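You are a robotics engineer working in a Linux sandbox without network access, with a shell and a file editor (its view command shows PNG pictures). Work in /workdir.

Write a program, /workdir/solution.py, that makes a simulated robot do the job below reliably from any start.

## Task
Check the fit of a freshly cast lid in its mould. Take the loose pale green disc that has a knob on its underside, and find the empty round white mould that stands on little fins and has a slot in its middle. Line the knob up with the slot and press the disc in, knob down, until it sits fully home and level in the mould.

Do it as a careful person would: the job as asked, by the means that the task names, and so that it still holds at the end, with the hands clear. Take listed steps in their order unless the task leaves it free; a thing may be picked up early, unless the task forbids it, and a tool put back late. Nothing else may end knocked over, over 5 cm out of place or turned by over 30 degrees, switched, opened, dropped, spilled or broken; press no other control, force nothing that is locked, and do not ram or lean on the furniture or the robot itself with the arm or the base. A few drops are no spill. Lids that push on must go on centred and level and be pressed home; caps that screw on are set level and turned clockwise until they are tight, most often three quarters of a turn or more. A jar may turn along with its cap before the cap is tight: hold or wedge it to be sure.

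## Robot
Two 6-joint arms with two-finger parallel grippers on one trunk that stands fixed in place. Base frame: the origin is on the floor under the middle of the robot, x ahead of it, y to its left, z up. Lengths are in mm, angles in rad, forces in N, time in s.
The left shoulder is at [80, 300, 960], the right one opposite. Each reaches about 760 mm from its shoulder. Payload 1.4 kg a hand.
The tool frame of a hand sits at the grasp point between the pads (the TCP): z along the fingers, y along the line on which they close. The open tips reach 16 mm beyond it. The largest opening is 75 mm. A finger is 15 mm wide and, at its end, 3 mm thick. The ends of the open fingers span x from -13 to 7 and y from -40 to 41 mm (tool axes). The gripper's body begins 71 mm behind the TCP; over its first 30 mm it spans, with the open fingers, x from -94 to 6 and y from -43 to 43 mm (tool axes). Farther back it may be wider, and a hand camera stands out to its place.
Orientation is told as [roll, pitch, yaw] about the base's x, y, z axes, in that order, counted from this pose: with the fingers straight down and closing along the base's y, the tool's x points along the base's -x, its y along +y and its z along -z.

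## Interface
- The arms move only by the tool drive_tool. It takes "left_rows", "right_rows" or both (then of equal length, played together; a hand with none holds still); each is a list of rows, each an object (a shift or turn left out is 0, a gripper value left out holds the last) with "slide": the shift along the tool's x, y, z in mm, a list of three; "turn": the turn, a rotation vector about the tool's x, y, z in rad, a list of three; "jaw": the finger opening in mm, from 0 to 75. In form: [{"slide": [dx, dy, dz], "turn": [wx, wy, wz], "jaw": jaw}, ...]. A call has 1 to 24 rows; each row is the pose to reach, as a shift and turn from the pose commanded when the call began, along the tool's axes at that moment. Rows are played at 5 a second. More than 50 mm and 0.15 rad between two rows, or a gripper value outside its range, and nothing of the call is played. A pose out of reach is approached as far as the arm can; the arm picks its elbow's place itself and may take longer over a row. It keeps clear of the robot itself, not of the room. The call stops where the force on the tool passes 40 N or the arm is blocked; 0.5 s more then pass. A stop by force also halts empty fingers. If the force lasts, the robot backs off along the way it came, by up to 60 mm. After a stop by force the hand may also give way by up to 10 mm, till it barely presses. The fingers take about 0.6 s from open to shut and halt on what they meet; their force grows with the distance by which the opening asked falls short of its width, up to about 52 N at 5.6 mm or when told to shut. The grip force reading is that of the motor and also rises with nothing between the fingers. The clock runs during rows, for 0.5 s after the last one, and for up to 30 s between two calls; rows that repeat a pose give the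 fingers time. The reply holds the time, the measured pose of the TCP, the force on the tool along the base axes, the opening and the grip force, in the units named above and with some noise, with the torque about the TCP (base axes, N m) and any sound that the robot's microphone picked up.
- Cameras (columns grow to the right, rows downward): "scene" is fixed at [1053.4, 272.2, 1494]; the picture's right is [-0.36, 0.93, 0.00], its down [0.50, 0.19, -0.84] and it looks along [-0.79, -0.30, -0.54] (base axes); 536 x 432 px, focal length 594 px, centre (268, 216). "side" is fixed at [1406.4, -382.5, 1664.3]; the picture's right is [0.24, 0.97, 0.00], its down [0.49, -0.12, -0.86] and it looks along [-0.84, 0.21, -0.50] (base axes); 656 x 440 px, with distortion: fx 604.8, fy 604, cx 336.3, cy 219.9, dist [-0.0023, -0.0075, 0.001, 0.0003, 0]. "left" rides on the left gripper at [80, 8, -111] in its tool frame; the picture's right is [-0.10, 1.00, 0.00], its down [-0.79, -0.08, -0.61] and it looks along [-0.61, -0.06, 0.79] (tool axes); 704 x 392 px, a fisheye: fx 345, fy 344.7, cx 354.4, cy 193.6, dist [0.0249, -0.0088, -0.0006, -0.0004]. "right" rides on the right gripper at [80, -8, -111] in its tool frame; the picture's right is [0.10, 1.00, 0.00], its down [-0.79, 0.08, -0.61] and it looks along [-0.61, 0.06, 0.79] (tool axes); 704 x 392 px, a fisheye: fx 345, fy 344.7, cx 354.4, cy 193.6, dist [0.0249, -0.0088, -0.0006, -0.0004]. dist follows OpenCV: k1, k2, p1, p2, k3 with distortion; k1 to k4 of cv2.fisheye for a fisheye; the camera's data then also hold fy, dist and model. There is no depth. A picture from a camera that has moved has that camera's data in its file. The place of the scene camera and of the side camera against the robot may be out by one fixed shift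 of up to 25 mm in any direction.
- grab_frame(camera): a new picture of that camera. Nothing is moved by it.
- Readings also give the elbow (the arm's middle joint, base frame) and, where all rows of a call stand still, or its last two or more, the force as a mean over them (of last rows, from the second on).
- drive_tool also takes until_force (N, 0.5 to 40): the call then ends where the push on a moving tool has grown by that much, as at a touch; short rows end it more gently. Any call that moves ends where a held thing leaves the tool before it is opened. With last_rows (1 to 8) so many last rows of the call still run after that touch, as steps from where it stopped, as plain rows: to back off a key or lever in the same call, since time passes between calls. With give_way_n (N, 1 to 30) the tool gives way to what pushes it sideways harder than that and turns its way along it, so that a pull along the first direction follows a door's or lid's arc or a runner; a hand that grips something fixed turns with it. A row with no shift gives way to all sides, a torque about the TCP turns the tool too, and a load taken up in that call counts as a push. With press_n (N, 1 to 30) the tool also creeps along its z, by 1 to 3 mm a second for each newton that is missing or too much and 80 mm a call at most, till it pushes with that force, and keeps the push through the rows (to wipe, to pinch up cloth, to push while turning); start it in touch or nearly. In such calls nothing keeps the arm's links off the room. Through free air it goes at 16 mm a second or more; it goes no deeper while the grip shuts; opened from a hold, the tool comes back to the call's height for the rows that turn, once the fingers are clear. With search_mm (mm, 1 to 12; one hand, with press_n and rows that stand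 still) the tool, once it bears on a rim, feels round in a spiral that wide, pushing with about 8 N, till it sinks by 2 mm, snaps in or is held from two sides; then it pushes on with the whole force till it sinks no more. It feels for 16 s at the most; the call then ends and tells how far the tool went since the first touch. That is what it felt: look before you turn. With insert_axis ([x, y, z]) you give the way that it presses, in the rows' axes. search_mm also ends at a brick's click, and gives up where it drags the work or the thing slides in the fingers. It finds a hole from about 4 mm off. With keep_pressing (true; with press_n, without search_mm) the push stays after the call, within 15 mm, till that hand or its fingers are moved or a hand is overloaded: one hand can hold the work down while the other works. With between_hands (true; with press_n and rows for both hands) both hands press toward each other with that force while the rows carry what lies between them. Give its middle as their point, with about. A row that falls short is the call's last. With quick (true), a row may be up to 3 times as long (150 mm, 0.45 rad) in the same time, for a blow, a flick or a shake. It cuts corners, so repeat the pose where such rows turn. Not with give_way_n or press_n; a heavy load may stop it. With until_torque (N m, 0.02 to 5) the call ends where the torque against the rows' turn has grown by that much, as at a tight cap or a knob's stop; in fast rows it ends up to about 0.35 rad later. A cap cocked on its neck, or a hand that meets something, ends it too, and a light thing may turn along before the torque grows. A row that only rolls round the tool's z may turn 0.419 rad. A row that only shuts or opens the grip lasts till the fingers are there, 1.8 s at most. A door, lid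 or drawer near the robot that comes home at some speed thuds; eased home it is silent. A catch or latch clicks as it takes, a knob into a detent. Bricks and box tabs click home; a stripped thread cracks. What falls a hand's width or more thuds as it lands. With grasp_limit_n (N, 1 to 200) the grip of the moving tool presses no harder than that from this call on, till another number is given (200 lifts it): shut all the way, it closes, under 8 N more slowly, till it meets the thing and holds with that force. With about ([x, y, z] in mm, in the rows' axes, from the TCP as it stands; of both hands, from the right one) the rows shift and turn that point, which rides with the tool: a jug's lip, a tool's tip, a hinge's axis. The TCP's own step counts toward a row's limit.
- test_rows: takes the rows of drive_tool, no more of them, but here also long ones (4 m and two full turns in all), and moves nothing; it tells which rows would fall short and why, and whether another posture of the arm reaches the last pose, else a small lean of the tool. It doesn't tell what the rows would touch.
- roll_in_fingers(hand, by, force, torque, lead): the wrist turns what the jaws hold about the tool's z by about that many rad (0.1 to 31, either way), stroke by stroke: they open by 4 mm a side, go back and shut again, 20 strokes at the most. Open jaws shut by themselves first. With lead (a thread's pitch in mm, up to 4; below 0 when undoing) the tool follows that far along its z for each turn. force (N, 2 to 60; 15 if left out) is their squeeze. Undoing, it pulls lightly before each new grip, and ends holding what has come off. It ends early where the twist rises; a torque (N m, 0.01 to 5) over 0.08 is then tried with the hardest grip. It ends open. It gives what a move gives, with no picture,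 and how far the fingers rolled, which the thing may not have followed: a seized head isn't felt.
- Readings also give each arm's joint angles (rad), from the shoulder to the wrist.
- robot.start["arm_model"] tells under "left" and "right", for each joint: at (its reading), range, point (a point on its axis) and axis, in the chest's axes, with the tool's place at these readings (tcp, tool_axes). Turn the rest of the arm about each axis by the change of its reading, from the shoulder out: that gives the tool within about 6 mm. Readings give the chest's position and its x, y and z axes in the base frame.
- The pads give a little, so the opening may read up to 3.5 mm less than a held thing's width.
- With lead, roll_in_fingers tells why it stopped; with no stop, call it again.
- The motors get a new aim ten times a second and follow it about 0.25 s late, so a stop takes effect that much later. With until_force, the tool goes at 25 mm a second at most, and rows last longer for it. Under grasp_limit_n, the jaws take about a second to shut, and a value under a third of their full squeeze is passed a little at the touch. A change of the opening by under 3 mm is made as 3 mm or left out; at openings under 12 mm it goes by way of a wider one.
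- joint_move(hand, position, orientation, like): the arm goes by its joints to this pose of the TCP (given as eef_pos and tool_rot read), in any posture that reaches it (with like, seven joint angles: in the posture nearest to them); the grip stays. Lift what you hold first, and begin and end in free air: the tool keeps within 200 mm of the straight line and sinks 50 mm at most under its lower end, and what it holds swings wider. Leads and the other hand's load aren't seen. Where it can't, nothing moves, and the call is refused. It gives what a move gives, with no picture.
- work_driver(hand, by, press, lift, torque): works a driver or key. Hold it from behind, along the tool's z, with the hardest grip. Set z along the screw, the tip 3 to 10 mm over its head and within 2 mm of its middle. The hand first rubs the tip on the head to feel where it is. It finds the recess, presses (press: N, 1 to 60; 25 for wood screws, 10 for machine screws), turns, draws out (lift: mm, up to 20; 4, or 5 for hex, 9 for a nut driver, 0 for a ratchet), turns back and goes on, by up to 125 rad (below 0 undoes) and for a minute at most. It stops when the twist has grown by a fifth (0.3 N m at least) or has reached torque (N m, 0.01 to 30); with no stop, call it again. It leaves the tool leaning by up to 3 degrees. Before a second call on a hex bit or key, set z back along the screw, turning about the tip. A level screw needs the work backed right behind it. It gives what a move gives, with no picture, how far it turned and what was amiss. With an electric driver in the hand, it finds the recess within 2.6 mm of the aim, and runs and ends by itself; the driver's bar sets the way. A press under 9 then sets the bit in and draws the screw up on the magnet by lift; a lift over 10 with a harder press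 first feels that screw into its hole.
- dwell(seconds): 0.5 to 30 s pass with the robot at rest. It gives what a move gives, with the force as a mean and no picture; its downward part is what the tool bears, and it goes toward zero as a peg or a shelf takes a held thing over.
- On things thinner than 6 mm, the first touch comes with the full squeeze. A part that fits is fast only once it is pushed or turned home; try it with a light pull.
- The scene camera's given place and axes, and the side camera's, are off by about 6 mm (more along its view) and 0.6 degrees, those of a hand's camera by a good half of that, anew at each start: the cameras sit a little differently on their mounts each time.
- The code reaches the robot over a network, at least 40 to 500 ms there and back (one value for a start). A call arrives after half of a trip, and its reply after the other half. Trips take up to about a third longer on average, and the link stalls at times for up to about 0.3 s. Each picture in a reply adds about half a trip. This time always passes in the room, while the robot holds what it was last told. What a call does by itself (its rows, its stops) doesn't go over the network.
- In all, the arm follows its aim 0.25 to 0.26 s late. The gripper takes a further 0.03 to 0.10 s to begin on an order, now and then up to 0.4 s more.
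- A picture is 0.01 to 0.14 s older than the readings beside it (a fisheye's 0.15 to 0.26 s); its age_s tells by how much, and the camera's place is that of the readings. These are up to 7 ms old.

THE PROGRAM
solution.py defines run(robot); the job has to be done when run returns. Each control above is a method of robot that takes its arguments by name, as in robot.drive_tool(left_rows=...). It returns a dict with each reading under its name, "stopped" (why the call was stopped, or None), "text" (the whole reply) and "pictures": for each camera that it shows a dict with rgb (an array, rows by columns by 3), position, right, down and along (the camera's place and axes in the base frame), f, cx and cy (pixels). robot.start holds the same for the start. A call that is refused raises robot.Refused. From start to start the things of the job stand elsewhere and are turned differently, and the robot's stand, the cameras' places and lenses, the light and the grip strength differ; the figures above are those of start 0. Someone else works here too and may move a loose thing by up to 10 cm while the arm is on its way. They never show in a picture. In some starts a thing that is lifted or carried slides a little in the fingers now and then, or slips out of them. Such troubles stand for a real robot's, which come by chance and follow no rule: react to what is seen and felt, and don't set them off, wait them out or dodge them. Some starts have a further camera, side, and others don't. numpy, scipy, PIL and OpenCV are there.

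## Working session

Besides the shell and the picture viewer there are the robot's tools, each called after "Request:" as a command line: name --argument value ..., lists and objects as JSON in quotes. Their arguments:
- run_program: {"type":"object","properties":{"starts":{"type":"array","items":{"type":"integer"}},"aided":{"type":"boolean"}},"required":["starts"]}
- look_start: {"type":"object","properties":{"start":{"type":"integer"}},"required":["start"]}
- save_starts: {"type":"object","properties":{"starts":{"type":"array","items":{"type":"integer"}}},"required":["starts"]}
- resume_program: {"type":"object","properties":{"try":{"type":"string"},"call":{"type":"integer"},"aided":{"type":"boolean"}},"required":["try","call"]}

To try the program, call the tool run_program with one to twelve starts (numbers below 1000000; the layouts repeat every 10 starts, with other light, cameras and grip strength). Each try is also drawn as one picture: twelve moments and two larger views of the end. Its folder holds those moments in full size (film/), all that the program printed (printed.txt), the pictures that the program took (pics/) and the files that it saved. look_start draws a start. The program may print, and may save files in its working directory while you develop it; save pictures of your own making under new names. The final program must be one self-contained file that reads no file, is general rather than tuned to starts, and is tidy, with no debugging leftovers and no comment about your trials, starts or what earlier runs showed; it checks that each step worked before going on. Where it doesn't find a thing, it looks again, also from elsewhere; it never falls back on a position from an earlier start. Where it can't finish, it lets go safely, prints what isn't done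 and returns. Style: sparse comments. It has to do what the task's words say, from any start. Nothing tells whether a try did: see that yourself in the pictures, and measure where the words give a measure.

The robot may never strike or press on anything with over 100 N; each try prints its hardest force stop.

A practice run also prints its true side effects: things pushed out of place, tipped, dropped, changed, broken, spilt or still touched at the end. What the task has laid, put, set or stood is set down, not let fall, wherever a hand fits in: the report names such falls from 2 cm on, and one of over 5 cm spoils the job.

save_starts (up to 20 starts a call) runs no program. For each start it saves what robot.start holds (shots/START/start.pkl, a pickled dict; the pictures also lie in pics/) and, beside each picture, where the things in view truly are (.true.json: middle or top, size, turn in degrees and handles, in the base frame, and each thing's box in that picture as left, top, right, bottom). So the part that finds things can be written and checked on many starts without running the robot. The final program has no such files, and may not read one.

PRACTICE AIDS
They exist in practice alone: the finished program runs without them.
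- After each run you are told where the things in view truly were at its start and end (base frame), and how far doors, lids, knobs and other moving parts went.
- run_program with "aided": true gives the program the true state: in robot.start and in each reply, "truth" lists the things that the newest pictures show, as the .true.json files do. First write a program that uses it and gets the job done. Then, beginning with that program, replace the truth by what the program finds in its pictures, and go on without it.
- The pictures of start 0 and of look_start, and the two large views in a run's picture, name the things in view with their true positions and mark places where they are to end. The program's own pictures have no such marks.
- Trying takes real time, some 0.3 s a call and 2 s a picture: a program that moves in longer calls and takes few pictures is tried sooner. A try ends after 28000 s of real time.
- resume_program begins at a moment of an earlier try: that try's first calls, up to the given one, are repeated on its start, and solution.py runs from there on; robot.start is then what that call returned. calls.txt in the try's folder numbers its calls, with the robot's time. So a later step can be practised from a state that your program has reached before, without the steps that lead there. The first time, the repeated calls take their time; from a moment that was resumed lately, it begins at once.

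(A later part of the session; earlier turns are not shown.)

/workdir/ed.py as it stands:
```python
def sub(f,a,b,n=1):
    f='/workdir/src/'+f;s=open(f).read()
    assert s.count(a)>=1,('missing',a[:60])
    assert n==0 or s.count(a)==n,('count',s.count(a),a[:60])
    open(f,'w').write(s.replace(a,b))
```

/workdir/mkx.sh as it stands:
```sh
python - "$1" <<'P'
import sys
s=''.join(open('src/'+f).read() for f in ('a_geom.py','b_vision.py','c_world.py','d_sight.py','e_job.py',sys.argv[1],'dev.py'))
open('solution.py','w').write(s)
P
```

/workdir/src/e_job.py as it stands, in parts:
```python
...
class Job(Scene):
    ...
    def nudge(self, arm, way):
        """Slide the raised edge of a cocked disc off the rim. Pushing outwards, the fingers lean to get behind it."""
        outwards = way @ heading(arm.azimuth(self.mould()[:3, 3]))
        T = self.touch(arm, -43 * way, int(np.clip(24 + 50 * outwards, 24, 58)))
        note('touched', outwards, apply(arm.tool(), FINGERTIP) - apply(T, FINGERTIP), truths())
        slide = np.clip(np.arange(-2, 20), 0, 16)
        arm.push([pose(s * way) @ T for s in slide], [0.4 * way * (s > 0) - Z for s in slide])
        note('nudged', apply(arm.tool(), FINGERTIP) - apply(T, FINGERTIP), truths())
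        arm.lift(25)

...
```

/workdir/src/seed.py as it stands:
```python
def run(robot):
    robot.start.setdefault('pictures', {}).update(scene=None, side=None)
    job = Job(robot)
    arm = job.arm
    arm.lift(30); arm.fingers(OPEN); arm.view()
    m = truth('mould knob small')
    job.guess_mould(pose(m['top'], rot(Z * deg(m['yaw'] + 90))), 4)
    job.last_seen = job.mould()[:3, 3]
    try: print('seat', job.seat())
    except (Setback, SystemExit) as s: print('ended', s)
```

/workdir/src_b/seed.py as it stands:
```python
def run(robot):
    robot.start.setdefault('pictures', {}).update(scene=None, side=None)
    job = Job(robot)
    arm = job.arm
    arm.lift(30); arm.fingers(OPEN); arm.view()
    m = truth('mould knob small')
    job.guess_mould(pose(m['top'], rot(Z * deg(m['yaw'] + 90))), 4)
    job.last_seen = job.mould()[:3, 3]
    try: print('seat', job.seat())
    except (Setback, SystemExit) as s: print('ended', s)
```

Request:
run_program --starts '[400,401,402,403,404,405,406,407,408,409]' --aided true

```text
start 400: the program ran to its end; ended at 164 s after 87 calls; force stops 0; side effects: none; picture: runs/031_start400/film.png
truly, at the start (base frame, mm): knobbed disc casting middle [475.0, -160.0, 913.0], turned 179.0 degrees; mould knob small top [546.0, 5.0, 930.0], turned 124.0 degrees; ink pad middle [649.0, 305.0, 907.0], turned -90.0 degrees; mould drawer middle [553.0, 190.0, 775.0], slid to 0.0 (shut 0.0, open 360.0); thank-you card middle [655.0, 175.0, 900.0], turned -96.0 degrees; small finned lid mould middle [546.0, 5.0, 917.0], turned 124.0 degrees; finishing drawer middle [553.0, -390.0, 775.0], slid to 0.0 (shut 0.0, open 360.0); gift box lid middle [675.0, 460.0, 910.0], turned -87.0 degrees; ink pad lid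 middle [722.0, 305.0, 903.0], turned to 180.0 degrees (shut 0.0, open 180.0)
truly, at the end (base frame, mm): knobbed disc casting middle [545.0, 5.0, 922.0], turned 126.0 degrees; mould knob small top [546.0, 5.0, 930.0], turned 124.0 degrees; mould drawer middle [553.0, 190.0, 775.0], slid to 0.0 (shut 0.0, open 360.0); finishing drawer middle [553.0, -390.0, 775.0], slid to 0.0 (shut 0.0, open 360.0); ink pad middle [649.0, 305.0, 907.0], turned -90.0 degrees; small finned lid mould middle [546.0, 5.0, 917.0], turned 124.0 degrees; thank-you card middle [655.0, 175.0, 900.0], turned -96.0 degrees
truly, parts that move: mould drawer slides from 0 (shut) to 360 (open) mm: 0 at the start, 0 to 0 on the way, 0 at the end; finishing drawer slides from 0 (shut) to 360 (open) mm: 0 at the start, 0 to 0 on the way, 0 at the end; ink pad lid turns from 0 (shut) to 180 (open) degrees: 180 at the start, 180 to 180 on the way, 180 at the end; fourth pin of the small stand slides from -10 (shut) to 15 (open) mm: 0 at the start, 0 to 0 on the way, 0 at the end; large candle wick turns from -85 (shut) to 68 (open) degrees: 0 at the start, 0 to 0 on the way, 0 at the end; first pin of the small stand slides from -10 (shut) to 15 (open) mm: 0 at the start, 0 to 0 on the way, 0 at the end
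The disc sits home and level in the mould.

start 401: the program ran to its end; ended at 520 s after 228 calls; force stops 0; side effects: none; picture: runs/031_start401/film.png
truly, at the start (base frame, mm): knobbed disc casting middle [636.0, -148.0, 913.0], turned -138.0 degrees; mould knob small top [552.0, 138.0, 930.0], turned 171.0 degrees; small finned lid mould middle [552.0, 138.0, 917.0], turned 171.0 degrees; mould drawer middle [553.0, 290.0, 775.0], slid to 0.0 (shut 0.0, open 360.0); thank-you card middle [655.0, 275.0, 900.0], turned -96.0 degrees; ink pad middle [649.0, 405.0, 907.0], turned -90.0 degrees; vibrator switch middle [625.0, -570.0, 929.0], turned to -0.0 degrees (shut 0.0, open 50.0); vibration dial middle [627.0, -622.0, 934.0], turned to 0.0 degrees (shut 0.0, open 120.0); finishing drawer middle [553.0, -290.0, 775.0], slid to 0.0 (shut 0.0, open 360.0); ink pad lid middle [722.0, 405.0, 903.0], turned to 180.0 degrees (shut 0.0, open 180.0)
truly, at the end (base frame, mm): knobbed disc casting middle [552.0, 137.0, 922.0], turned 172.0 degrees; mould knob small top [552.0, 138.0, 930.0], turned 172.0 degrees; small finned lid mould middle [552.0, 138.0, 917.0], turned 172.0 degrees; mould drawer middle [553.0, 290.0, 775.0], slid to 0.0 (shut 0.0, open 360.0); finishing drawer middle [553.0, -290.0, 775.0], slid to 0.0 (shut 0.0, open 360.0); thank-you card middle [655.0, 275.0, 900.0], turned -96.0 degrees; ink pad middle [649.0, 405.0, 907.0], turned -90.0 degrees
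truly, parts that move: mould drawer slides from 0 (shut) to 360 (open) mm: 0 at the start, 0 to 0 on the way, 0 at the end; vibrator switch turns from 0 (shut) to 50 (open) degrees: -0 at the start, -0 to -0 on the way, -0 at the end; vibration dial turns from 0 (shut) to 120 (open) degrees: 0 at the start, 0 to 0 on the way, 0 at the end; finishing drawer slides from 0 (shut) to 360 (open) mm: 0 at the start, 0 to 0 on the way, 0 at the end; ink pad lid turns from 0 (shut) to 180 (open) degrees: 180 at the start, 180 to 180 on the way, 180 at the end; small candle wick turns from -85 (shut) to 68 (open) degrees: 0 at the start, 0 to 0 on the way, 0 at the end; vibrating plate slides from -2 (shut) to 5 (open) mm: 0 at the start, 0 to 0 on the way, 0 at the end; first pin of the small stand slides from -10 (shut) to 15 (open) mm: 0 at the start, 0 to 0 on the way, 0 at the end
Setback: the left arm was stopped: stopped in row 5 (left hand): the held thing left the tool; the commanded pose is now the measured one
Setback: the left arm was stopped: stopped in row 10 (left hand): the held thing left the tool; the commanded pose is now the measured one
The disc sits home and level in the mould.

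start 402: the program ran to its end; ended at 217 s after 100 calls; force stops 0; side effects: none; picture: runs/031_start402/film.png
truly, at the start (base frame, mm): knobbed disc casting middle [587.0, -129.0, 913.0], turned -143.0 degrees; mould knob small top [583.0, 43.0, 930.0], turned -64.0 degrees; vibrator switch middle [625.0, -570.0, 929.0], turned to -0.0 degrees (shut 0.0, open 50.0); ink pad middle [649.0, 405.0, 907.0], turned -90.0 degrees; vibration dial middle [627.0, -622.0, 934.0], turned to 0.0 degrees (shut 0.0, open 120.0); mould drawer middle [553.0, 290.0, 775.0], slid to 0.0 (shut 0.0, open 360.0)
truly, at the end (base frame, mm): knobbed disc casting middle [584.0, 43.0, 922.0], turned -66.0 degrees; mould knob small top [583.0, 43.0, 930.0], turned -65.0 degrees; mould drawer middle [553.0, 290.0, 775.0], slid to 0.0 (shut 0.0, open 360.0); finishing drawer middle [553.0, -290.0, 775.0], slid to 0.0 (shut 0.0, open 360.0); thank-you card middle [655.0, 275.0, 900.0], turned -96.0 degrees; ink pad middle [649.0, 405.0, 907.0], turned -90.0 degrees; small finned lid mould middle [583.0, 43.0, 917.0], turned -65.0 degrees
truly, parts that move: vibrator switch turns from 0 (shut) to 50 (open) degrees: -0 at the start, -0 to -0 on the way, -0 at the end; vibration dial turns from 0 (shut) to 120 (open) degrees: 0 at the start, 0 to 0 on the way, 0 at the end; mould drawer slides from 0 (shut) to 360 (open) mm: 0 at the start, 0 to 0 on the way, 0 at the end; finishing drawer slides from 0 (shut) to 360 (open) mm: 0 at the start, 0 to 0 on the way, 0 at the end; ink pad lid turns from 0 (shut) to 180 (open) degrees: 180 at the start, 180 to 180 on the way, 180 at the end; vibrating plate slides from -2 (shut) to 5 (open) mm: 0 at the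 start, 0 to 0 on the way, 0 at the end
The disc sits home and level in the mould.

start 403: the program ran to its end; ended at 289 s after 116 calls; force stops 0; side effects: none; picture: runs/031_start403/film.png
truly, at the start (base frame, mm): knobbed disc casting middle [561.0, -104.0, 913.0], turned -34.0 degrees; mould knob small top [677.0, 41.0, 930.0], turned -175.0 degrees; finishing drawer middle [703.0, -390.0, 775.0], slid to 0.0 (shut 0.0, open 360.0); mould drawer middle [703.0, 190.0, 775.0], slid to 0.0 (shut 0.0, open 360.0); small finned lid mould middle [677.0, 41.0, 917.0], turned -175.0 degrees; ink pad middle [799.0, 305.0, 907.0], turned -90.0 degrees; thank-you card middle [805.0, 175.0, 900.0], turned -96.0 degrees
truly, at the end (base frame, mm): knobbed disc casting middle [670.0, 41.0, 922.0], turned 2.0 degrees; mould knob small top [670.0, 41.0, 930.0], turned -177.0 degrees
truly, parts that move: finishing drawer slides from 0 (shut) to 360 (open) mm: 0 at the start, 0 to 0 on the way, 0 at the end; mould drawer slides from 0 (shut) to 360 (open) mm: 0 at the start, 0 to 0 on the way, 0 at the end; small candle wick turns from -85 (shut) to 68 (open) degrees: 0 at the start, 0 to 0 on the way, 0 at the end; ink pad lid turns from 0 (shut) to 180 (open) degrees: 180 at the start, 180 to 180 on the way, 180 at the end; large candle wick turns from -85 (shut) to 68 (open) degrees: 0 at the start, 0 to 0 on the way, 0 at the end
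The disc sits home and level in the mould.

start 404: the program ran to its end; ended at 261 s after 118 calls; force stops 0; side effects: none; picture: runs/031_start404/film.png
truly, at the start (base frame, mm): knobbed disc casting middle [544.0, -61.0, 913.0], turned -62.0 degrees; mould knob small top [593.0, 141.0, 930.0], turned -90.0 degrees; small finned lid mould middle [593.0, 141.0, 917.0], turned -90.0 degrees; mould drawer middle [553.0, 290.0, 775.0], slid to 0.0 (shut 0.0, open 360.0); thank-you card middle [655.0, 275.0, 900.0], turned -96.0 degrees; ink pad middle [649.0, 405.0, 907.0], turned -90.0 degrees; vibrator switch middle [625.0, -570.0, 929.0], turned to -0.0 degrees (shut 0.0, open 50.0); vibration dial middle [627.0, -622.0, 934.0], turned to 0.0 degrees (shut 0.0, open 120.0); finishing drawer middle [553.0, -290.0, 775.0], slid to 0.0 (shut 0.0, open 360.0); ink pad lid middle [722.0, 405.0, 903.0], turned to 180.0 degrees (shut 0.0, open 180.0)
truly, at the end (base frame, mm): knobbed disc casting middle [592.0, 141.0, 922.0], turned -89.0 degrees; mould knob small top [593.0, 141.0, 930.0], turned -90.0 degrees; finishing drawer middle [553.0, -290.0, 775.0], slid to 0.0 (shut 0.0, open 360.0); small finned lid mould middle [593.0, 141.0, 917.0], turned -90.0 degrees; mould drawer middle [553.0, 290.0, 775.0], slid to 0.0 (shut 0.0, open 360.0); thank-you card middle [655.0, 275.0, 900.0], turned -96.0 degrees; ink pad middle [649.0, 405.0, 907.0], turned -90.0 degrees; vibrator switch middle [625.0, -570.0, 929.0], turned to -0.0 degrees (shut 0.0, open 50.0)
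truly, parts that move: mould drawer slides from 0 (shut) to 360 (open) mm: 0 at the start, 0 to 0 on the way, 0 at the end; vibrator switch turns from 0 (shut) to 50 (open) degrees: -0 at the start, -0 to -0 on the way, -0 at the end; vibration dial turns from 0 (shut) to 120 (open) degrees: 0 at the start, 0 to 0 on the way, 0 at the end; finishing drawer slides from 0 (shut) to 360 (open) mm: 0 at the start, 0 to 0 on the way, 0 at the end; ink pad lid turns from 0 (shut) to 180 (open) degrees: 180 at the start, 180 to 180 on the way, 180 at the end; small stand spiral plate turns from -25 (shut) to 40 (open) degrees: 0 at the start, 0 to 0 on the way, 0 at the end; fourth pin of the small stand slides from -10 (shut) to 15 (open) mm: 0 at the start, 0 to 0 on the way, 0 at the end; small candle wick turns from -85 (shut) to 68 (open) degrees: 0 at the start, 0 to 0 on the way, 0 at the end
The disc sits home and level in the mould.

start 405: the program ran to its end; ended at 264 s after 126 calls; force stops 0; side effects: none; picture: runs/031_start405/film.png
truly, at the start (base frame, mm): knobbed disc casting middle [559.0, -280.0, 913.0], turned 172.0 degrees; mould knob small top [582.0, 148.0, 930.0], turned -22.0 degrees; finishing drawer middle [603.0, -340.0, 775.0], slid to 0.0 (shut 0.0, open 360.0); small finned lid mould middle [582.0, 148.0, 917.0], turned -22.0 degrees; mould drawer middle [603.0, 240.0, 775.0], slid to 0.0 (shut 0.0, open 360.0); ink pad middle [699.0, 355.0, 907.0], turned -90.0 degrees; thank-you card middle [705.0, 225.0, 900.0], turned -96.0 degrees
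truly, at the end (base frame, mm): knobbed disc casting middle [582.0, 147.0, 922.0], turned -23.0 degrees; mould knob small top [582.0, 148.0, 930.0], turned -22.0 degrees; small finned lid mould middle [582.0, 148.0, 917.0], turned -22.0 degrees; finishing drawer middle [603.0, -340.0, 775.0], slid to 0.0 (shut 0.0, open 360.0); mould drawer middle [603.0, 240.0, 775.0], slid to 0.0 (shut 0.0, open 360.0)
truly, parts that move: finishing drawer slides from 0 (shut) to 360 (open) mm: 0 at the start, 0 to 0 on the way, 0 at the end; mould drawer slides from 0 (shut) to 360 (open) mm: 0 at the start, 0 to 0 on the way, 0 at the end; small candle wick turns from -85 (shut) to 68 (open) degrees: 0 at the start, 0 to 0 on the way, 0 at the end; ink pad lid turns from 0 (shut) to 180 (open) degrees: 180 at the start, 180 to 180 on the way, 180 at the end; fourth pin of the small stand slides from -10 (shut) to 15 (open) mm: 0 at the start, 0 to 0 on the way, 0 at the end; vibrator switch turns from 0 (shut) to 50 (open) degrees: -0 at the start, -0 to -0 on the way, -0 at the end; vibrating plate slides from -2 (shut) to 5 (open) mm: 0 at the start, 0 to 0 on the way, 0 at the end; vibration dial turns from 0 (shut) to 120 (open) degrees: 0 at the start, 0 to 0 on the way, 0 at the end
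The disc sits home and level in the mould.

start 406: the program ran to its end; ended at 249 s after 105 calls; force stops 0; side effects: none; picture: runs/031_start406/film.png
truly, at the start (base frame, mm): knobbed disc casting middle [498.0, -103.0, 913.0], turned -79.0 degrees; mould knob small top [598.0, 243.0, 930.0], turned -132.0 degrees; small finned lid mould middle [598.0, 243.0, 917.0], turned -132.0 degrees; mould drawer middle [603.0, 390.0, 775.0], slid to 0.0 (shut 0.0, open 360.0); finishing drawer middle [603.0, -190.0, 775.0], slid to 0.0 (shut 0.0, open 360.0); thank-you card middle [705.0, 375.0, 900.0], turned -96.0 degrees; vibrator switch middle [675.0, -470.0, 929.0], turned to -0.0 degrees (shut 0.0, open 50.0); vibration dial middle [677.0, -522.0, 934.0], turned to 0.0 degrees (shut 0.0, open 120.0); ink pad middle [699.0, 505.0, 907.0], turned -90.0 degrees
truly, at the end (base frame, mm): knobbed disc casting middle [599.0, 243.0, 922.0], turned -132.0 degrees; mould knob small top [598.0, 243.0, 930.0], turned -132.0 degrees; small finned lid mould middle [598.0, 243.0, 917.0], turned -132.0 degrees; mould drawer middle [603.0, 390.0, 775.0], slid to 0.0 (shut 0.0, open 360.0); finishing drawer middle [603.0, -190.0, 775.0], slid to 0.0 (shut 0.0, open 360.0)
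truly, parts that move: mould drawer slides from 0 (shut) to 360 (open) mm: 0 at the start, 0 to 0 on the way, 0 at the end; finishing drawer slides from 0 (shut) to 360 (open) mm: 0 at the start, 0 to 0 on the way, 0 at the end; vibrator switch turns from 0 (shut) to 50 (open) degrees: -0 at the start, -0 to -0 on the way, -0 at the end; vibration dial turns from 0 (shut) to 120 (open) degrees: 0 at the start, 0 to 0 on the way, 0 at the end; ink pad lid turns from 0 (shut) to 180 (open) degrees: 180 at the start, 180 to 180 on the way, 180 at the end; vibrating plate slides from -2 (shut) to 5 (open) mm: 0 at the start, 0 to 0 on the way, 0 at the end; large candle wick turns from -85 (shut) to 68 (open) degrees: 0 at the start, 0 to 0 on the way, 0 at the end; first pin of the small stand slides from -10 (shut) to 15 (open) mm: 0 at the start, 0 to 0 on the way, 0 at the end
The disc sits home and level in the mould.

start 407: the program ran to its end; ended at 171 s after 76 calls; force stops 0; side effects: none; picture: runs/031_start407/film.png
truly, at the start (base frame, mm): knobbed disc casting middle [604.0, -153.0, 913.0], turned -155.0 degrees; mould knob small top [604.0, 35.0, 930.0], turned 145.0 degrees; finishing drawer middle [603.0, -340.0, 775.0], slid to 0.0 (shut 0.0, open 360.0); mould drawer middle [603.0, 240.0, 775.0], slid to 0.0 (shut 0.0, open 360.0); ink pad middle [699.0, 355.0, 907.0], turned -90.0 degrees; small finned lid mould middle [604.0, 35.0, 917.0], turned 145.0 degrees; thank-you card middle [705.0, 225.0, 900.0], turned -96.0 degrees
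truly, at the end (base frame, mm): knobbed disc casting middle [601.0, 36.0, 922.0], turned 149.0 degrees; mould knob small top [601.0, 37.0, 930.0], turned 149.0 degrees; finishing drawer middle [603.0, -340.0, 775.0], slid to 0.0 (shut 0.0, open 360.0); mould drawer middle [603.0, 240.0, 775.0], slid to 0.0 (shut 0.0, open 360.0); small finned lid mould middle [601.0, 37.0, 917.0], turned 149.0 degrees
truly, parts that move: finishing drawer slides from 0 (shut) to 360 (open) mm: 0 at the start, 0 to 0 on the way, 0 at the end; mould drawer slides from 0 (shut) to 360 (open) mm: 0 at the start, 0 to 0 on the way, 0 at the end; ink pad lid turns from 0 (shut) to 180 (open) degrees: 180 at the start, 180 to 180 on the way, 180 at the end; fourth pin of the small stand slides from -10 (shut) to 15 (open) mm: 0 at the start, 0 to 0 on the way, 0 at the end; vibrator switch turns from 0 (shut) to 50 (open) degrees: -0 at the start, -0 to -0 on the way, -0 at the end
The disc sits home and level in the mould.

start 408: the program ran to its end; ended at 130 s after 59 calls; force stops 0; side effects: none; picture: runs/031_start408/film.png
truly, at the start (base frame, mm): knobbed disc casting middle [481.0, -140.0, 913.0], turned 106.0 degrees; mould knob small top [444.0, 51.0, 930.0], turned 73.0 degrees; small finned lid mould middle [444.0, 51.0, 917.0], turned 73.0 degrees; mould drawer middle [553.0, 240.0, 775.0], slid to 0.0 (shut 0.0, open 360.0); ink pad middle [649.0, 355.0, 907.0], turned -90.0 degrees; thank-you card middle [655.0, 225.0, 900.0], turned -96.0 degrees; ink pad lid middle [722.0, 355.0, 903.0], turned to 180.0 degrees (shut 0.0, open 180.0); finishing drawer middle [553.0, -340.0, 775.0], slid to 0.0 (shut 0.0, open 360.0); gift box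 lid middle [675.0, 510.0, 910.0], turned -87.0 degrees; vibrator switch middle [625.0, -620.0, 929.0], turned to -0.0 degrees (shut 0.0, open 50.0)
truly, at the end (base frame, mm): knobbed disc casting middle [444.0, 51.0, 922.0], turned 71.0 degrees; mould knob small top [443.0, 52.0, 930.0], turned 72.0 degrees; small finned lid mould middle [443.0, 52.0, 917.0], turned 72.0 degrees; mould drawer middle [553.0, 240.0, 775.0], slid to 0.0 (shut 0.0, open 360.0); finishing drawer middle [553.0, -340.0, 775.0], slid to 0.0 (shut 0.0, open 360.0); ink pad middle [649.0, 355.0, 907.0], turned -90.0 degrees; thank-you card middle [655.0, 225.0, 900.0], turned -96.0 degrees
truly, parts that move: mould drawer slides from 0 (shut) to 360 (open) mm: 0 at the start, 0 to 0 on the way, 0 at the end; ink pad lid turns from 0 (shut) to 180 (open) degrees: 180 at the start, 180 to 180 on the way, 180 at the end; finishing drawer slides from 0 (shut) to 360 (open) mm: 0 at the start, 0 to 0 on the way, 0 at the end; vibrator switch turns from 0 (shut) to 50 (open) degrees: -0 at the start, -0 to -0 on the way, -0 at the end
The disc sits home and level in the mould.

start 409: the program ran to its end; ended at 342 s after 138 calls; force stops 0; side effects: none; picture: runs/031_start409/film.png
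truly, at the start (base frame, mm): knobbed disc casting middle [553.0, -107.0, 913.0], turned 77.0 degrees; mould knob small top [728.0, 65.0, 930.0], turned 82.0 degrees; finishing drawer middle [703.0, -390.0, 775.0], slid to 0.0 (shut 0.0, open 360.0); mould drawer middle [703.0, 190.0, 775.0], slid to 0.0 (shut 0.0, open 360.0); ink pad middle [799.0, 305.0, 907.0], turned -90.0 degrees; small finned lid mould middle [728.0, 65.0, 917.0], turned 82.0 degrees; thank-you card middle [805.0, 175.0, 900.0], turned -96.0 degrees
truly, at the end (base frame, mm): knobbed disc casting middle [722.0, 70.0, 922.0], turned 84.0 degrees; mould knob small top [723.0, 69.0, 930.0], turned 84.0 degrees
truly, parts that move: finishing drawer slides from 0 (shut) to 360 (open) mm: 0 at the start, 0 to 0 on the way, 0 at the end; mould drawer slides from 0 (shut) to 360 (open) mm: 0 at the start, 0 to 0 on the way, 0 at the end; ink pad lid turns from 0 (shut) to 180 (open) degrees: 180 at the start, 180 to 180 on the way, 180 at the end; fourth pin of the small stand slides from -10 (shut) to 15 (open) mm: 0 at the start, 0 to 0 on the way, 0 at the end; first pin of the small stand slides from -10 (shut) to 15 (open) mm: 0 at the start, 0 to 0 on the way, 0 at the end; small stand spiral plate turns from -25 (shut) to 40 (open) degrees: 0 at the start, 0 to 0 on the way, 0 at the end
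The disc sits home and level in the mould.
```

```bash
cd /workdir && python3 ev.py 031; for d in runs/031*; do echo $d; grep -E "^[0-9]+ (X|touched|nudged|pressed|released)" $d/notes.txt | cut -c1-150; done
```

```text
031_start400 88 rel 18 slid 21 side 77:rele(922,0) 83:pres
031_start401 229 rel 7 slid 23 side 43:MOVED10/t34 44:stoo(913,34) 70:stoo(913,0) 99:SB[ded pose is now the measured one] 130:stoo(913,0) 159:SB[ded pose is now the measured one] 198:rele(924,4) 206:nudg 211:pres 219:nudg 224:pres
031_start402 101 rel 8 slid 14 side 18:MOVED74/t34 52:stoo(913,0) 90:rele(922,0) 96:pres
031_start403 117 rel 9 slid 11 side 39:draw 99:rele(922,0) 105:pres 111:MOVED42/t0 113:retu
031_start404 119 rel 15 slid 21 side 14:MOVED95/t34 48:stoo(913,0) 109:rele(922,0) 115:pres
031_start405 127 rel 12 slid 21 side 14:MOVED94/t35 49:stoo(913,0) 112:rele(925,5) 118:nudg 123:pres
031_start406 106 rel 4 slid 10 side 55:stoo(913,0) 95:rele(922,0) 101:pres
031_start407 77 rel 4 slid 10 side 58:rele(925,5) 67:nudg 72:pres
031_start408 60 rel 4 slid 7 side 49:rele(922,0) 55:pres
031_start409 139 rel 8 slid 14 side 41:draw 115:rele(925,5) 121:nudg 126:pres 133:MOVED85/t0 135:retu
runs/031_start400
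75 X staged -2.60 [-2.87 -0.1  11.99] TRUTH [543.0, 3.0, 936.0] 35.0 3 | [546.0, 5.0, 930.0] 34.0
77 released TRUTH [545.0, 5.0, 922.0] 36.0 0 | [546.0, 5.0, 930.0] 34.0
83 pressed [0.04 0.65 0.8 ] TRUTH [545.0, 5.0, 922.0] 36.0 0 | [546.0, 5.0, 930.0] 34.0
runs/031_start401
196 X staged -2.60 [-2.46 -0.86 12.31] TRUTH [552.0, 136.0, 934.0] 82.0 2 | [552.0, 138.0, 930.0] 81.0
198 released TRUTH [552.0, 136.0, 924.0] 82.0 4 | [552.0, 138.0, 930.0] 82.0
205 touched -0.09 [0.89 1.23 1.32] TRUTH [552.0, 136.0, 924.0] 82.0 4 | [552.0, 138.0, 930.0] 82.0
206 nudged [1.23 5.11 0.44] TRUTH [552.0, 136.0, 924.0] 82.0 4 | [552.0, 138.0, 930.0] 82.0
211 pressed [ 1.15  0.27 -0.33] TRUTH [552.0, 136.0, 924.0] 82.0 4 | [552.0, 138.0, 930.0] 82.0
218 touched -0.09 [ 0.75 -0.47  1.03] TRUTH [552.0, 136.0, 924.0] 82.0 4 | [552.0, 138.0, 930.0] 82.0
219 nudged [ 2.48 10.82  0.01] TRUTH [552.0, 137.0, 922.0] 82.0 0 | [552.0, 138.0, 930.0] 82.0
224 pressed [-0.18 -0.28  1.88] TRUTH [552.0, 137.0, 922.0] 82.0 0 | [552.0, 138.0, 930.0] 82.0
runs/031_start402
88 X staged 2.60 [ 2.27  0.07 12.76] TRUTH [586.0, 44.0, 936.0] 24.0 1 | [583.0, 43.0, 930.0] 25.0
90 released TRUTH [584.0, 43.0, 922.0] 24.0 0 | [583.0, 43.0, 930.0] 25.0
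96 pressed [3.18 1.81 0.67] TRUTH [584.0, 43.0, 922.0] 24.0 0 | [583.0, 43.0, 930.0] 25.0
runs/031_start403
97 X staged -2.60 [-2.95 -0.39 15.47] TRUTH [632.0, 56.0, 937.0] 91.0 1 | [632.0, 59.0, 930.0] 94.0
99 released TRUTH [632.0, 59.0, 922.0] 92.0 0 | [632.0, 59.0, 930.0] 94.0
105 pressed [ 1.67 -1.05  1.62] TRUTH [632.0, 59.0, 922.0] 92.0 0 | [632.0, 59.0, 930.0] 94.0
runs/031_start404
107 X staged -2.60 [-2.16 -0.04  8.61] TRUTH [591.0, 141.0, 930.0] 1.0 3 | [593.0, 141.0, 930.0] 0.0
109 released TRUTH [592.0, 141.0, 922.0] 1.0 0 | [593.0, 141.0, 930.0] 0.0
115 pressed [ 0.63 -0.49  1.56] TRUTH [592.0, 141.0, 922.0] 1.0 0 | [593.0, 141.0, 930.0] 0.0
runs/031_start405
110 X staged -2.60 [-2.57 -0.52 12.65] TRUTH [580.0, 146.0, 934.0] 66.0 1 | [582.0, 148.0, 930.0] 68.0
112 released TRUTH [581.0, 146.0, 925.0] 67.0 5 | [582.0, 148.0, 930.0] 68.0
117 touched -0.07 [0.28 0.43 2.8 ] TRUTH [581.0, 146.0, 925.0] 67.0 5 | [582.0, 148.0, 930.0] 68.0
118 nudged [-0.5   3.1   0.86] TRUTH [581.0, 146.0, 925.0] 67.0 5 | [582.0, 148.0, 930.0] 68.0
123 pressed [ 0.05 -0.79  0.26] TRUTH [581.0, 146.0, 925.0] 67.0 5 | [582.0, 148.0, 930.0] 68.0
runs/031_start406
93 X staged -2.60 [-2.82 -0.16 13.73] TRUTH [600.0, 241.0, 935.0] 137.0 2 | [598.0, 243.0, 930.0] 138.0
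95 released TRUTH [599.0, 243.0, 922.0] 138.0 0 | [598.0, 243.0, 930.0] 138.0
101 pressed [ 2.26 -0.95  4.43] TRUTH [599.0, 243.0, 922.0] 138.0 0 | [598.0, 243.0, 930.0] 138.0
runs/031_start407
56 X staged -2.60 [-1.51  0.32 12.92] TRUTH [602.0, 33.0, 935.0] 55.0 2 | [604.0, 35.0, 930.0] 55.0
58 released TRUTH [600.0, 35.0, 925.0] 59.0 5 | [601.0, 37.0, 930.0] 59.0
66 touched 0.92 [0.99 0.55 2.77] TRUTH [600.0, 35.0, 925.0] 59.0 5 | [601.0, 37.0, 930.0] 59.0
67 nudged [ 8.4  12.92  1.41] TRUTH [601.0, 36.0, 922.0] 59.0 0 | [601.0, 37.0, 930.0] 59.0
72 pressed [ 0.54 -1.3   0.05] TRUTH [601.0, 36.0, 922.0] 59.0 0 | [601.0, 37.0, 930.0] 59.0
runs/031_start408
47 X staged 2.60 [ 2.4   0.05 11.63] TRUTH [446.0, 50.0, 933.0] 161.0 2 | [444.0, 51.0, 930.0] 162.0
49 released TRUTH [444.0, 51.0, 922.0] 161.0 0 | [443.0, 52.0, 930.0] 162.0
55 pressed [1.45 0.68 1.24] TRUTH [444.0, 51.0, 922.0] 161.0 0 | [443.0, 52.0, 930.0] 162.0
runs/031_start409
113 X staged 2.60 [ 0.49 -0.01 10.72] TRUTH [639.0, 98.0, 932.0] 171.0 2 | [642.0, 97.0, 930.0] 172.0
115 released TRUTH [640.0, 98.0, 925.0] 172.0 5 | [642.0, 97.0, 930.0] 172.0
120 touched 1.00 [ 0.69 -0.65  1.57] TRUTH [640.0, 98.0, 925.0] 172.0 5 | [642.0, 97.0, 930.0] 172.0
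121 nudged [14.01 -5.21  1.07] TRUTH [641.0, 97.0, 922.0] 172.0 0 | [642.0, 97.0, 930.0] 172.0
126 pressed [ 0.67 -0.68 -1.04] TRUTH [641.0, 97.0, 922.0] 172.0 0 | [642.0, 97.0, 930.0] 172.0
```

```bash
cd /workdir && awk '$1>=110' runs/031_start405/notes.txt | cut -c1-170; awk '$1>=28 && $1<=46' runs/031_start401/notes.txt | grep -v moved| cut -c1-170;  grep -E "^[0-9]+ REL" runs/031_start400/notes.txt | cut -c1-150
```

```text
110 held 1 0.76 0.90 [-0.01 -0.09 -0.05  0.04 -0.06 -0.01]
110 mould_model score 0.51 seen 0.39 px 3.72 odd 0.48 [ 0.6   0.05 -0.12  0.15  0.01 -0.08]
110 X staged -2.60 [-2.57 -0.52 12.65] TRUTH [580.0, 146.0, 934.0] 66.0 1 | [582.0, 148.0, 930.0] 68.0
112 moved left 8 [-0.  5. -0.  6. -1. -2.] jaw 75.00
112 released TRUTH [581.0, 146.0, 925.0] 67.0 5 | [582.0, 148.0, 930.0] 68.0
113 moved left 4 [ 0.  8. -2.  9.  0. -3.] jaw 75.00
114 mould_model score 0.65 seen 0.35 px 8.24 odd 0.53 [-1.64  0.08 -1.26  0.11  0.   -0.06]
114 seated 0.75 0.82 [-1.22 -0.12  3.25] 4.99 77.31
114 INSPECT TRUTH [581.0, 146.0, 925.0] 67.0 5 | [582.0, 148.0, 930.0] 68.0
115 moved left 14 [ 1.  7.  2. -3.  5.  2.] jaw 0.00
116 mould_model score 0.62 seen 0.33 px 12.03 odd 0.92 [ 0.67 -0.37  1.51  0.24 -0.35 -0.17]
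116 seated 0.60 0.86 [-0.96 -0.25  3.25] 5.61 79.49
117 moved left 6 [-1.  8. -9.  8. -0. -2.] jaw 0.00
117 touched -0.07 [0.28 0.43 2.8 ] TRUTH [581.0, 146.0, 925.0] 67.0 5 | [582.0, 148.0, 930.0] 68.0
118 nudged [-0.5   3.1   0.86] TRUTH [581.0, 146.0, 925.0] 67.0 5 | [582.0, 148.0, 930.0] 68.0
119 moved left 4 [  2. -10.   9.  -4.   0.  -2.] jaw 0.00
120 moved left 5 [ 3.  2.  4. -2. -6.  0.] jaw 0.00
121 mould_model score 0.62 seen 0.34 px 10.73 odd 0.34 [ 0.63 -0.07 -0.03  0.   -0.12  0.42]
121 seated 0.68 0.84 [-1.25 -0.01  3.41] 5.28 76.27
122 moved left 6 [ 0.  0.  0.  1. -2. -3.] jaw 0.00
123 pressed [ 0.05 -0.79  0.26] TRUTH [581.0, 146.0, 925.0] 67.0 5 | [582.0, 148.0, 930.0] 68.0
124 moved left 4 [ -0.  -3. -12.   8.  -1.  -1.] jaw 0.00
125 moved left 10 [-0. -6.  4. -0.  2.  1.] jaw 75.00
126 mould_model score 0.59 seen 0.41 px 10.68 odd 0.40 [-1.7   0.82 -0.87  0.22  0.01 -0.19]
126 seated 0.79 0.66 [0.04 0.   0.16] 0.35 49.93
126 INSPECT TRUTH [582.0, 147.0, 922.0] 67.0 0 | [582.0, 148.0, 930.0] 68.0
127 moved left 21 [ 1. 11. -5.  7. -2.  1.] jaw 75.00
28 plate_model score 0.74 seen 1.00 px 11.45 odd 0.48 [-1.31 -0.31  0.4  -0.18  0.1   0.08]
28 spin 132.52 27.46 False
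28 approach 20 [ -0.45  -0.08 -52.06   0.16  -0.15   0.34] TRUTH [636.0, -148.0, 913.0] 132.0 0 | [552.0, 138.0, 930.0] 81.0
30 plate_model score 0.64 seen 1.00 px 6.46 odd 1.82 [ 1.31  0.7   1.96 -0.07 -0.01  0.03]
30 spin 132.52 37.72 True
30 approach 0 [  2.17  -1.34 -20.     0.17   0.21  -0.08] TRUTH [636.0, -148.0, 913.0] 132.0 0 | [552.0, 138.0, 930.0] 81.0
32 plate_model score 0.59 seen 1.00 px 6.80 odd 0.26 [ 0.56 -0.23  0.22  0.13 -0.01 -0.06]
32 approach 0 [-0.28 -0.72 -0.6   0.01  0.11 -0.3 ] TRUTH [636.0, -148.0, 913.0] 132.0 0 | [552.0, 138.0, 930.0] 81.0
35 held 1 0.69 1.00 [-0.83  0.23 -0.13  0.39  0.38  0.17]
35 mould_model score 0.00 seen 0.00 px 4.13 odd 0.11 [ -4.88 -20.98 -19.92  -0.31   4.18  -7.34]
35 stand 26.48 [544.69 -40.   924.29] -140.00
38 held 1 0.67 1.00 [ 0.2   0.11  0.21 -0.01  0.2  -0.28]
38 mould_model score 0.54 seen 0.86 px 8.63 odd 1.96 [ 4.53  1.66  0.68  0.39 -0.8   0.25]
40 held 1 0.65 1.00 [ 0.09  0.05  0.04  0.01 -0.05  0.04]
40 mould_model score 0.59 seen 0.87 px 3.08 odd 0.88 [ 1.66 -0.03 -0.4  -0.03 -0.43  0.26]
42 held 1 0.66 1.00 [ 0.04  0.05 -0.03  0.11 -0.18 -0.03]
42 mould_model score 0.57 seen 0.87 px 2.93 odd 1.44 [ 3.59 -0.18 -0.51  0.13 -0.51 -0.17]
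44 stood TRUTH [542.0, -45.0, 913.0] 40.0 34 | [552.0, 138.0, 930.0] 81.0
37 REL tip [-46.24   0.55   7.49] [0.1  0.85 0.33] TRUTH [507.0, -20.0, 955.0] 35.0 1 | [546.0, 5.0, 930.0] 34.0
39 REL tip [-1.41  0.67  5.39] [ 0.32  0.76 -0.9 ] TRUTH [545.0, 5.0, 953.0] 35.0 1 | [546.0, 5.0, 930.0] 34.0
41 REL tip [-1.92  0.82 -2.35] [-0.2   0.63 -0.84] TRUTH [544.0, 5.0, 945.0] 36.0 1 | [546.0, 5.0, 930.0] 34.0
43 REL tip [ 0.2  -0.46 -0.95] [-0.49  0.23 -1.36] TRUTH [546.0, 5.0, 946.0] 35.0 0 | [546.0, 5.0, 930.0] 34.0
45 REL tip [-0.08  1.08 -1.6 ] [-0.26  0.34 -0.88] TRUTH [545.0, 6.0, 946.0] 36.0 0 | [546.0, 5.0, 930.0] 34.0
47 REL tip [-1.01 -0.34 -0.56] [-0.38  0.58 -0.66] TRUTH [545.0, 5.0, 947.0] 35.0 1 | [546.0, 5.0, 930.0] 34.0
49 REL tip [-0.3   1.42  0.03] [-0.13  0.3  -0.76] TRUTH [545.0, 6.0, 948.0] 36.0 0 | [546.0, 5.0, 930.0] 34.0
51 REL tip [-1.7  -0.17  0.65] [-0.54  0.66 -1.09] TRUTH [545.0, 4.0, 948.0] 35.0 1 | [546.0, 5.0, 930.0] 34.0
53 REL tip [-0.09  0.11  1.32] [-0.16  0.19 -0.71] TRUTH [546.0, 5.0, 949.0] 36.0 0 | [546.0, 5.0, 930.0] 34.0
55 REL tip [-1.57  0.26 -9.52] [-0.27  1.75  0.25] TRUTH [545.0, 5.0, 938.0] 36.0 2 | [546.0, 5.0, 930.0] 34.0
57 REL tip [ -2.53   0.25 -13.02] [-0.07  2.26  1.72] TRUTH [544.0, 4.0, 936.0] 36.0 2 | [546.0, 5.0, 930.0] 34.0
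59 REL tip [ -2.04   0.23 -12.69] [-0.12  2.2   2.74] TRUTH [543.0, 4.0, 934.0] 36.0 2 | [546.0, 5.0, 930.0] 34.0
61 REL tip [ -3.51   0.25 -13.61] [-0.01  2.54  2.77] TRUTH [543.0, 3.0, 934.0] 36.0 3 | [546.0, 5.0, 930.0] 34.0
63 REL tip [ -2.28   0.1  -13.18] [-0.11  2.16  3.06] TRUTH [544.0, 4.0, 935.0] 36.0 2 | [546.0, 5.0, 930.0] 34.0
65 REL tip [ -1.79  -0.17 -13.48] [-0.19  2.06  3.39] TRUTH [545.0, 4.0, 934.0] 36.0 2 | [546.0, 5.0, 930.0] 34.0
67 REL tip [ -1.96  -0.2  -12.03] [-0.15  2.21  3.08] TRUTH [545.0, 4.0, 936.0] 36.0 2 | [546.0, 5.0, 930.0] 34.0
69 REL tip [ -1.44  -0.23 -10.49] [-0.19  2.11  2.99] TRUTH [545.0, 4.0, 937.0] 36.0 2 | [546.0, 5.0, 930.0] 34.0
71 REL tip [ -3.2    0.28 -12.94] [-0.02  2.8   2.89] TRUTH [545.0, 4.0, 936.0] 36.0 2 | [546.0, 5.0, 930.0] 34.0
```

```bash
cd /workdir && python3 - <<'E'
from ed import sub
sub('e_job.py','''[0.4 * way * (s > 0) - Z for s in slide]''','''[s / 8 * way - Z for s in slide]''')
E
sh mkx.sh seed.py
```

```text
(no output)
```

Request:
resume_program --try "031_start405" --call 112 --aided true

```text
start 405: the program ran to its end; ended at 248 s after 12 calls; force stops 0; side effects: none; picture: runs/032_start405/film.png
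truly, at the start (base frame, mm): knobbed disc casting middle [559.0, -280.0, 913.0], turned 172.0 degrees; mould knob small top [582.0, 148.0, 930.0], turned -22.0 degrees; finishing drawer middle [603.0, -340.0, 775.0], slid to 0.0 (shut 0.0, open 360.0); small finned lid mould middle [582.0, 148.0, 917.0], turned -22.0 degrees; mould drawer middle [603.0, 240.0, 775.0], slid to 0.0 (shut 0.0, open 360.0); ink pad middle [699.0, 355.0, 907.0], turned -90.0 degrees; thank-you card middle [705.0, 225.0, 900.0], turned -96.0 degrees
truly, at the end (base frame, mm): knobbed disc casting middle [581.0, 146.0, 925.0], turned -23.0 degrees; mould knob small top [582.0, 148.0, 930.0], turned -22.0 degrees; small finned lid mould middle [582.0, 148.0, 917.0], turned -22.0 degrees; thank-you card middle [705.0, 225.0, 900.0], turned -96.0 degrees; mould drawer middle [603.0, 240.0, 775.0], slid to 0.0 (shut 0.0, open 360.0); small flat lid mould middle [773.0, 70.0, 905.0], turned -90.0 degrees; ink pad middle [699.0, 355.0, 907.0], turned -90.0 degrees; small candle wick middle [836.0, 146.0, 973.0], turned to 0.0 degrees (shut -85.0, open 68.0); small candle middle [838.0, 147.0, 933.0], turned 10.0 degrees; flat pot lid middle [768.0, -45.0, 903.0], turned -90.0 degrees; ink pad lid middle [772.0, 355.0, 903.0], turned to 180.0 degrees (shut 0.0, open 180.0); fourth pin of the small stand middle [898.0, 199.0, 919.0], slid to 0.0 (shut -10.0, open 15.0); large candle middle [921.0, 46.0, 937.0], turned -75.0 degrees; first pin of the small stand middle [933.0, 141.0, 919.0], slid to 0.0 (shut -10.0, open 15.0); wick bar middle [945.0, 184.0, 987.0], turned -91.0 degrees; wooden wick middle [945.0, 184.0, 984.0], turned -91.0 degrees
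truly, parts that move: finishing drawer slides from 0 (shut) to 360 (open) mm: 0 at the start, 0 to 0 on the way, 0 at the end; mould drawer slides from 0 (shut) to 360 (open) mm: 0 at the start, 0 to 0 on the way, 0 at the end; small candle wick turns from -85 (shut) to 68 (open) degrees: 0 at the start, 0 to 0 on the way, 0 at the end; ink pad lid turns from 0 (shut) to 180 (open) degrees: 180 at the start, 180 to 180 on the way, 180 at the end; fourth pin of the small stand slides from -10 (shut) to 15 (open) mm: 0 at the start, 0 to 0 on the way, 0 at the end; vibrator switch turns from 0 (shut) to 50 (open) degrees: -0 at the start, -0 to -0 on the way, -0 at the end; vibrating plate slides from -2 (shut) to 5 (open) mm: 0 at the start, 0 to 0 on the way, 0 at the end; vibration dial turns from 0 (shut) to 120 (open) degrees: 0 at the start, 0 to 0 on the way, 0 at the end
seat False
```

Request:
resume_program --try "031_start401" --call 198 --aided true

```text
start 401: the program ran to its end; ended at 489 s after 21 calls; force stops 0; side effects: none; picture: runs/033_start401/film.png
truly, at the start (base frame, mm): knobbed disc casting middle [636.0, -148.0, 913.0], turned -138.0 degrees; mould knob small top [552.0, 138.0, 930.0], turned 171.0 degrees; small finned lid mould middle [552.0, 138.0, 917.0], turned 171.0 degrees; mould drawer middle [553.0, 290.0, 775.0], slid to 0.0 (shut 0.0, open 360.0); thank-you card middle [655.0, 275.0, 900.0], turned -96.0 degrees; ink pad middle [649.0, 405.0, 907.0], turned -90.0 degrees; vibrator switch middle [625.0, -570.0, 929.0], turned to -0.0 degrees (shut 0.0, open 50.0); vibration dial middle [627.0, -622.0, 934.0], turned to 0.0 degrees (shut 0.0, open 120.0); finishing drawer middle [553.0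, -290.0, 775.0], slid to 0.0 (shut 0.0, open 360.0); ink pad lid middle [722.0, 405.0, 903.0], turned to 180.0 degrees (shut 0.0, open 180.0)
truly, at the end (base frame, mm): knobbed disc casting middle [552.0, 138.0, 922.0], turned 172.0 degrees; mould knob small top [552.0, 138.0, 930.0], turned 172.0 degrees; small finned lid mould middle [552.0, 138.0, 917.0], turned 172.0 degrees; thank-you card middle [655.0, 275.0, 900.0], turned -96.0 degrees; small flat lid mould middle [723.0, 120.0, 905.0], turned -90.0 degrees; mould drawer middle [553.0, 290.0, 775.0], slid to 0.0 (shut 0.0, open 360.0); flat pot lid middle [718.0, 5.0, 903.0], turned -90.0 degrees; small candle wick middle [786.0, 196.0, 973.0], turned to 0.0 degrees (shut -85.0, open 68.0); small candle middle [788.0, 197.0, 933.0], turned 10.0 degrees; ink pad middle [649.0, 405.0, 907.0], turned -90.0 degrees; ink pad lid middle [722.0, 405.0, 903.0], turned to 180.0 degrees (shut 0.0, open 180.0); flat disc casting middle [752.0, -109.0, 912.0], turned -90.0 degrees; large flat lid mould middle [752.0, -109.0, 907.0], turned -90.0 degrees; large candle middle [871.0, 96.0, 937.0], turned -75.0 degrees; finishing drawer middle [553.0, -290.0, 775.0], slid to 0.0 (shut 0.0, open 360.0); wick bar middle [895.0, 234.0, 987.0], turned -91.0 degrees
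truly, parts that move: mould drawer slides from 0 (shut) to 360 (open) mm: 0 at the start, 0 to 0 on the way, 0 at the end; vibrator switch turns from 0 (shut) to 50 (open) degrees: -0 at the start, -0 to -0 on the way, -0 at the end; vibration dial turns from 0 (shut) to 120 (open) degrees: 0 at the start, 0 to 0 on the way, 0 at the end; finishing drawer slides from 0 (shut) to 360 (open) mm: 0 at the start, 0 to 0 on the way, 0 at the end; ink pad lid turns from 0 (shut) to 180 (open) degrees: 180 at the start, 180 to 180 on the way, 180 at the end; small candle wick turns from -85 (shut) to 68 (open) degrees: 0 at the start, 0 to 0 on the way, 0 at the end; vibrating plate slides from -2 (shut) to 5 (open) mm: 0 at the start, 0 to 0 on the way, 0 at the end; fourth pin of the small stand slides from -10 (shut) to 15 (open) mm: 0 at the start, 0 to 0 on the way, 0 at the end
seat True
```

Request:
resume_program --try "031_start409" --call 115 --aided true

```text
start 409: the program ran to its end; ended at 332 s after 24 calls; force stops 0; side effects: mould knob small was pushed out of place; picture: runs/034_start409/film.png
truly, at the start (base frame, mm): knobbed disc casting middle [553.0, -107.0, 913.0], turned 77.0 degrees; mould knob small top [728.0, 65.0, 930.0], turned 82.0 degrees; finishing drawer middle [703.0, -390.0, 775.0], slid to 0.0 (shut 0.0, open 360.0); mould drawer middle [703.0, 190.0, 775.0], slid to 0.0 (shut 0.0, open 360.0); ink pad middle [799.0, 305.0, 907.0], turned -90.0 degrees; small finned lid mould middle [728.0, 65.0, 917.0], turned 82.0 degrees; thank-you card middle [805.0, 175.0, 900.0], turned -96.0 degrees
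truly, at the end (base frame, mm): knobbed disc casting middle [642.0, 97.0, 922.0], turned 82.0 degrees; mould knob small top [642.0, 97.0, 930.0], turned 82.0 degrees; small finned lid mould middle [642.0, 97.0, 917.0], turned 82.0 degrees; thank-you card middle [805.0, 175.0, 900.0], turned -96.0 degrees; mould drawer middle [703.0, 190.0, 775.0], slid to 0.0 (shut 0.0, open 360.0); small flat lid mould middle [873.0, 20.0, 905.0], turned -90.0 degrees; ink pad middle [799.0, 305.0, 907.0], turned -90.0 degrees; small candle middle [938.0, 97.0, 933.0], turned 10.0 degrees; flat pot lid middle [868.0, -95.0, 903.0], turned -90.0 degrees; ink pad lid middle [872.0, 305.0, 903.0], turned to 180.0 degrees (shut 0.0, open 180.0); fourth pin of the small stand middle [998.0, 149.0, 919.0], slid to 0.0 (shut -10.0, open 15.0); gift box lid middle [825.0, 460.0, 910.0], turned -87.0 degrees; large candle middle [1021.0, -4.0, 937.0], turned -75.0 degrees; first pin of the small stand middle [1033.0, 91.0, 919.0], slid to 0.0 (shut -10.0, open 15.0); flat disc casting middle [902.0, -209.0, 912.0], turned -90.0 degrees; large flat lid mould middle [902.0, -209.0, 907.0], turned -90.0 degrees
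truly, parts that move: finishing drawer slides from 0 (shut) to 360 (open) mm: 0 at the start, 0 to 0 on the way, 0 at the end; mould drawer slides from 0 (shut) to 360 (open) mm: 0 at the start, 0 to 0 on the way, 0 at the end; ink pad lid turns from 0 (shut) to 180 (open) degrees: 180 at the start, 180 to 180 on the way, 180 at the end; fourth pin of the small stand slides from -10 (shut) to 15 (open) mm: 0 at the start, 0 to 0 on the way, 0 at the end; first pin of the small stand slides from -10 (shut) to 15 (open) mm: 0 at the start, 0 to 0 on the way, 0 at the end; small stand spiral plate turns from -25 (shut) to 40 (open) degrees: 0 at the start, 0 to 0 on the way, 0 at the end
seat True
```

```bash
cd /workdir && for d in $(ls -d runs/* | tail -3); do echo $d; grep -E "^[0-9]+ (touched|nudged|pressed|INSPECT)" $d/notes.txt | cut -c1-150; done
```

```text
runs/032_start405
13 INSPECT TRUTH [581.0, 146.0, 925.0] 67.0 5 | [582.0, 148.0, 930.0] 68.0
runs/033_start401
10 INSPECT TRUTH [552.0, 136.0, 924.0] 82.0 4 | [552.0, 138.0, 930.0] 82.0
13 touched -0.23 [-0.05  1.16  0.17] TRUTH [552.0, 136.0, 924.0] 82.0 4 | [552.0, 138.0, 930.0] 82.0
14 nudged [ 2.76 17.89 -0.8 ] TRUTH [552.0, 138.0, 922.0] 82.0 0 | [552.0, 138.0, 930.0] 82.0
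19 pressed [-1.94 -0.55 -0.05] TRUTH [552.0, 138.0, 922.0] 82.0 0 | [552.0, 138.0, 930.0] 82.0
22 INSPECT TRUTH [552.0, 138.0, 922.0] 82.0 0 | [552.0, 138.0, 930.0] 82.0
runs/034_start409
13 INSPECT TRUTH [640.0, 98.0, 925.0] 172.0 5 | [642.0, 97.0, 930.0] 172.0
16 touched 1.00 [0.05 0.1  2.02] TRUTH [640.0, 98.0, 925.0] 172.0 5 | [642.0, 97.0, 930.0] 172.0
17 nudged [17.61 -4.24  2.65] TRUTH [642.0, 97.0, 922.0] 172.0 0 | [642.0, 97.0, 930.0] 172.0
22 pressed [ 0.72 -0.13  0.4 ] TRUTH [642.0, 97.0, 922.0] 172.0 0 | [642.0, 97.0, 930.0] 172.0
25 INSPECT TRUTH [642.0, 97.0, 922.0] 172.0 0 | [642.0, 97.0, 930.0] 172.0
```

```bash
cd /workdir && cut -c1-150 runs/032_start405/notes.txt; python3 ov.py 032 2.0 8 10 12 
```

```text
4 moved left 4 [-1. -5. -3. -2. -2.  0.] jaw 75.00
7 moved left 4 [ 0.  1. -2. -3. -2.  2.] jaw 75.00
8 mould_model score 0.19 seen 0.97 px 77.85 odd 45.08 [-66.54  -6.66  19.58   5.05   3.92 -11.27]
9 moved left 13 [-1. -1.  3. -7. -3.  1.] jaw 75.00
10 mould_model score 0.19 seen 1.00 px 74.69 odd 100.31 [62.64 69.02 45.15  6.93 -4.68 25.89]
12 moved left 22 [  2. -11.   7.  -8.  -2.   3.] jaw 75.00
13 mould_model score 0.24 seen 0.94 px 76.56 odd 103.57 [ 98.69 -13.99  78.03  -8.18  -9.89  32.75]
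13 INSPECT TRUTH [581.0, 146.0, 925.0] 67.0 5 | [582.0, 148.0, 930.0] 68.0Traceback (most recent call last):
  File "/workdir/ov.py", line 21, in <module>
    sheet([tile(L,N,int(a.strip('r')),z,draw='r' not in a) for a in sys.argv[3:]],3 if len(sys.argv)>7 else 2)
           ~~~~^^^^^^^^^^^^^^^^^^^^^^^^^^^^^^^^^^^^^^^^^^^
  File "/workdir/ov.py", line 6, in tile
    pic=list(L[i-1][2]['pictures'].values())[0];v=View(pic)
        ~~~~~~~~~~~~~~~~~~~~~~~~~~~~~~~~~~~~^^^
IndexError: list index out of range
```

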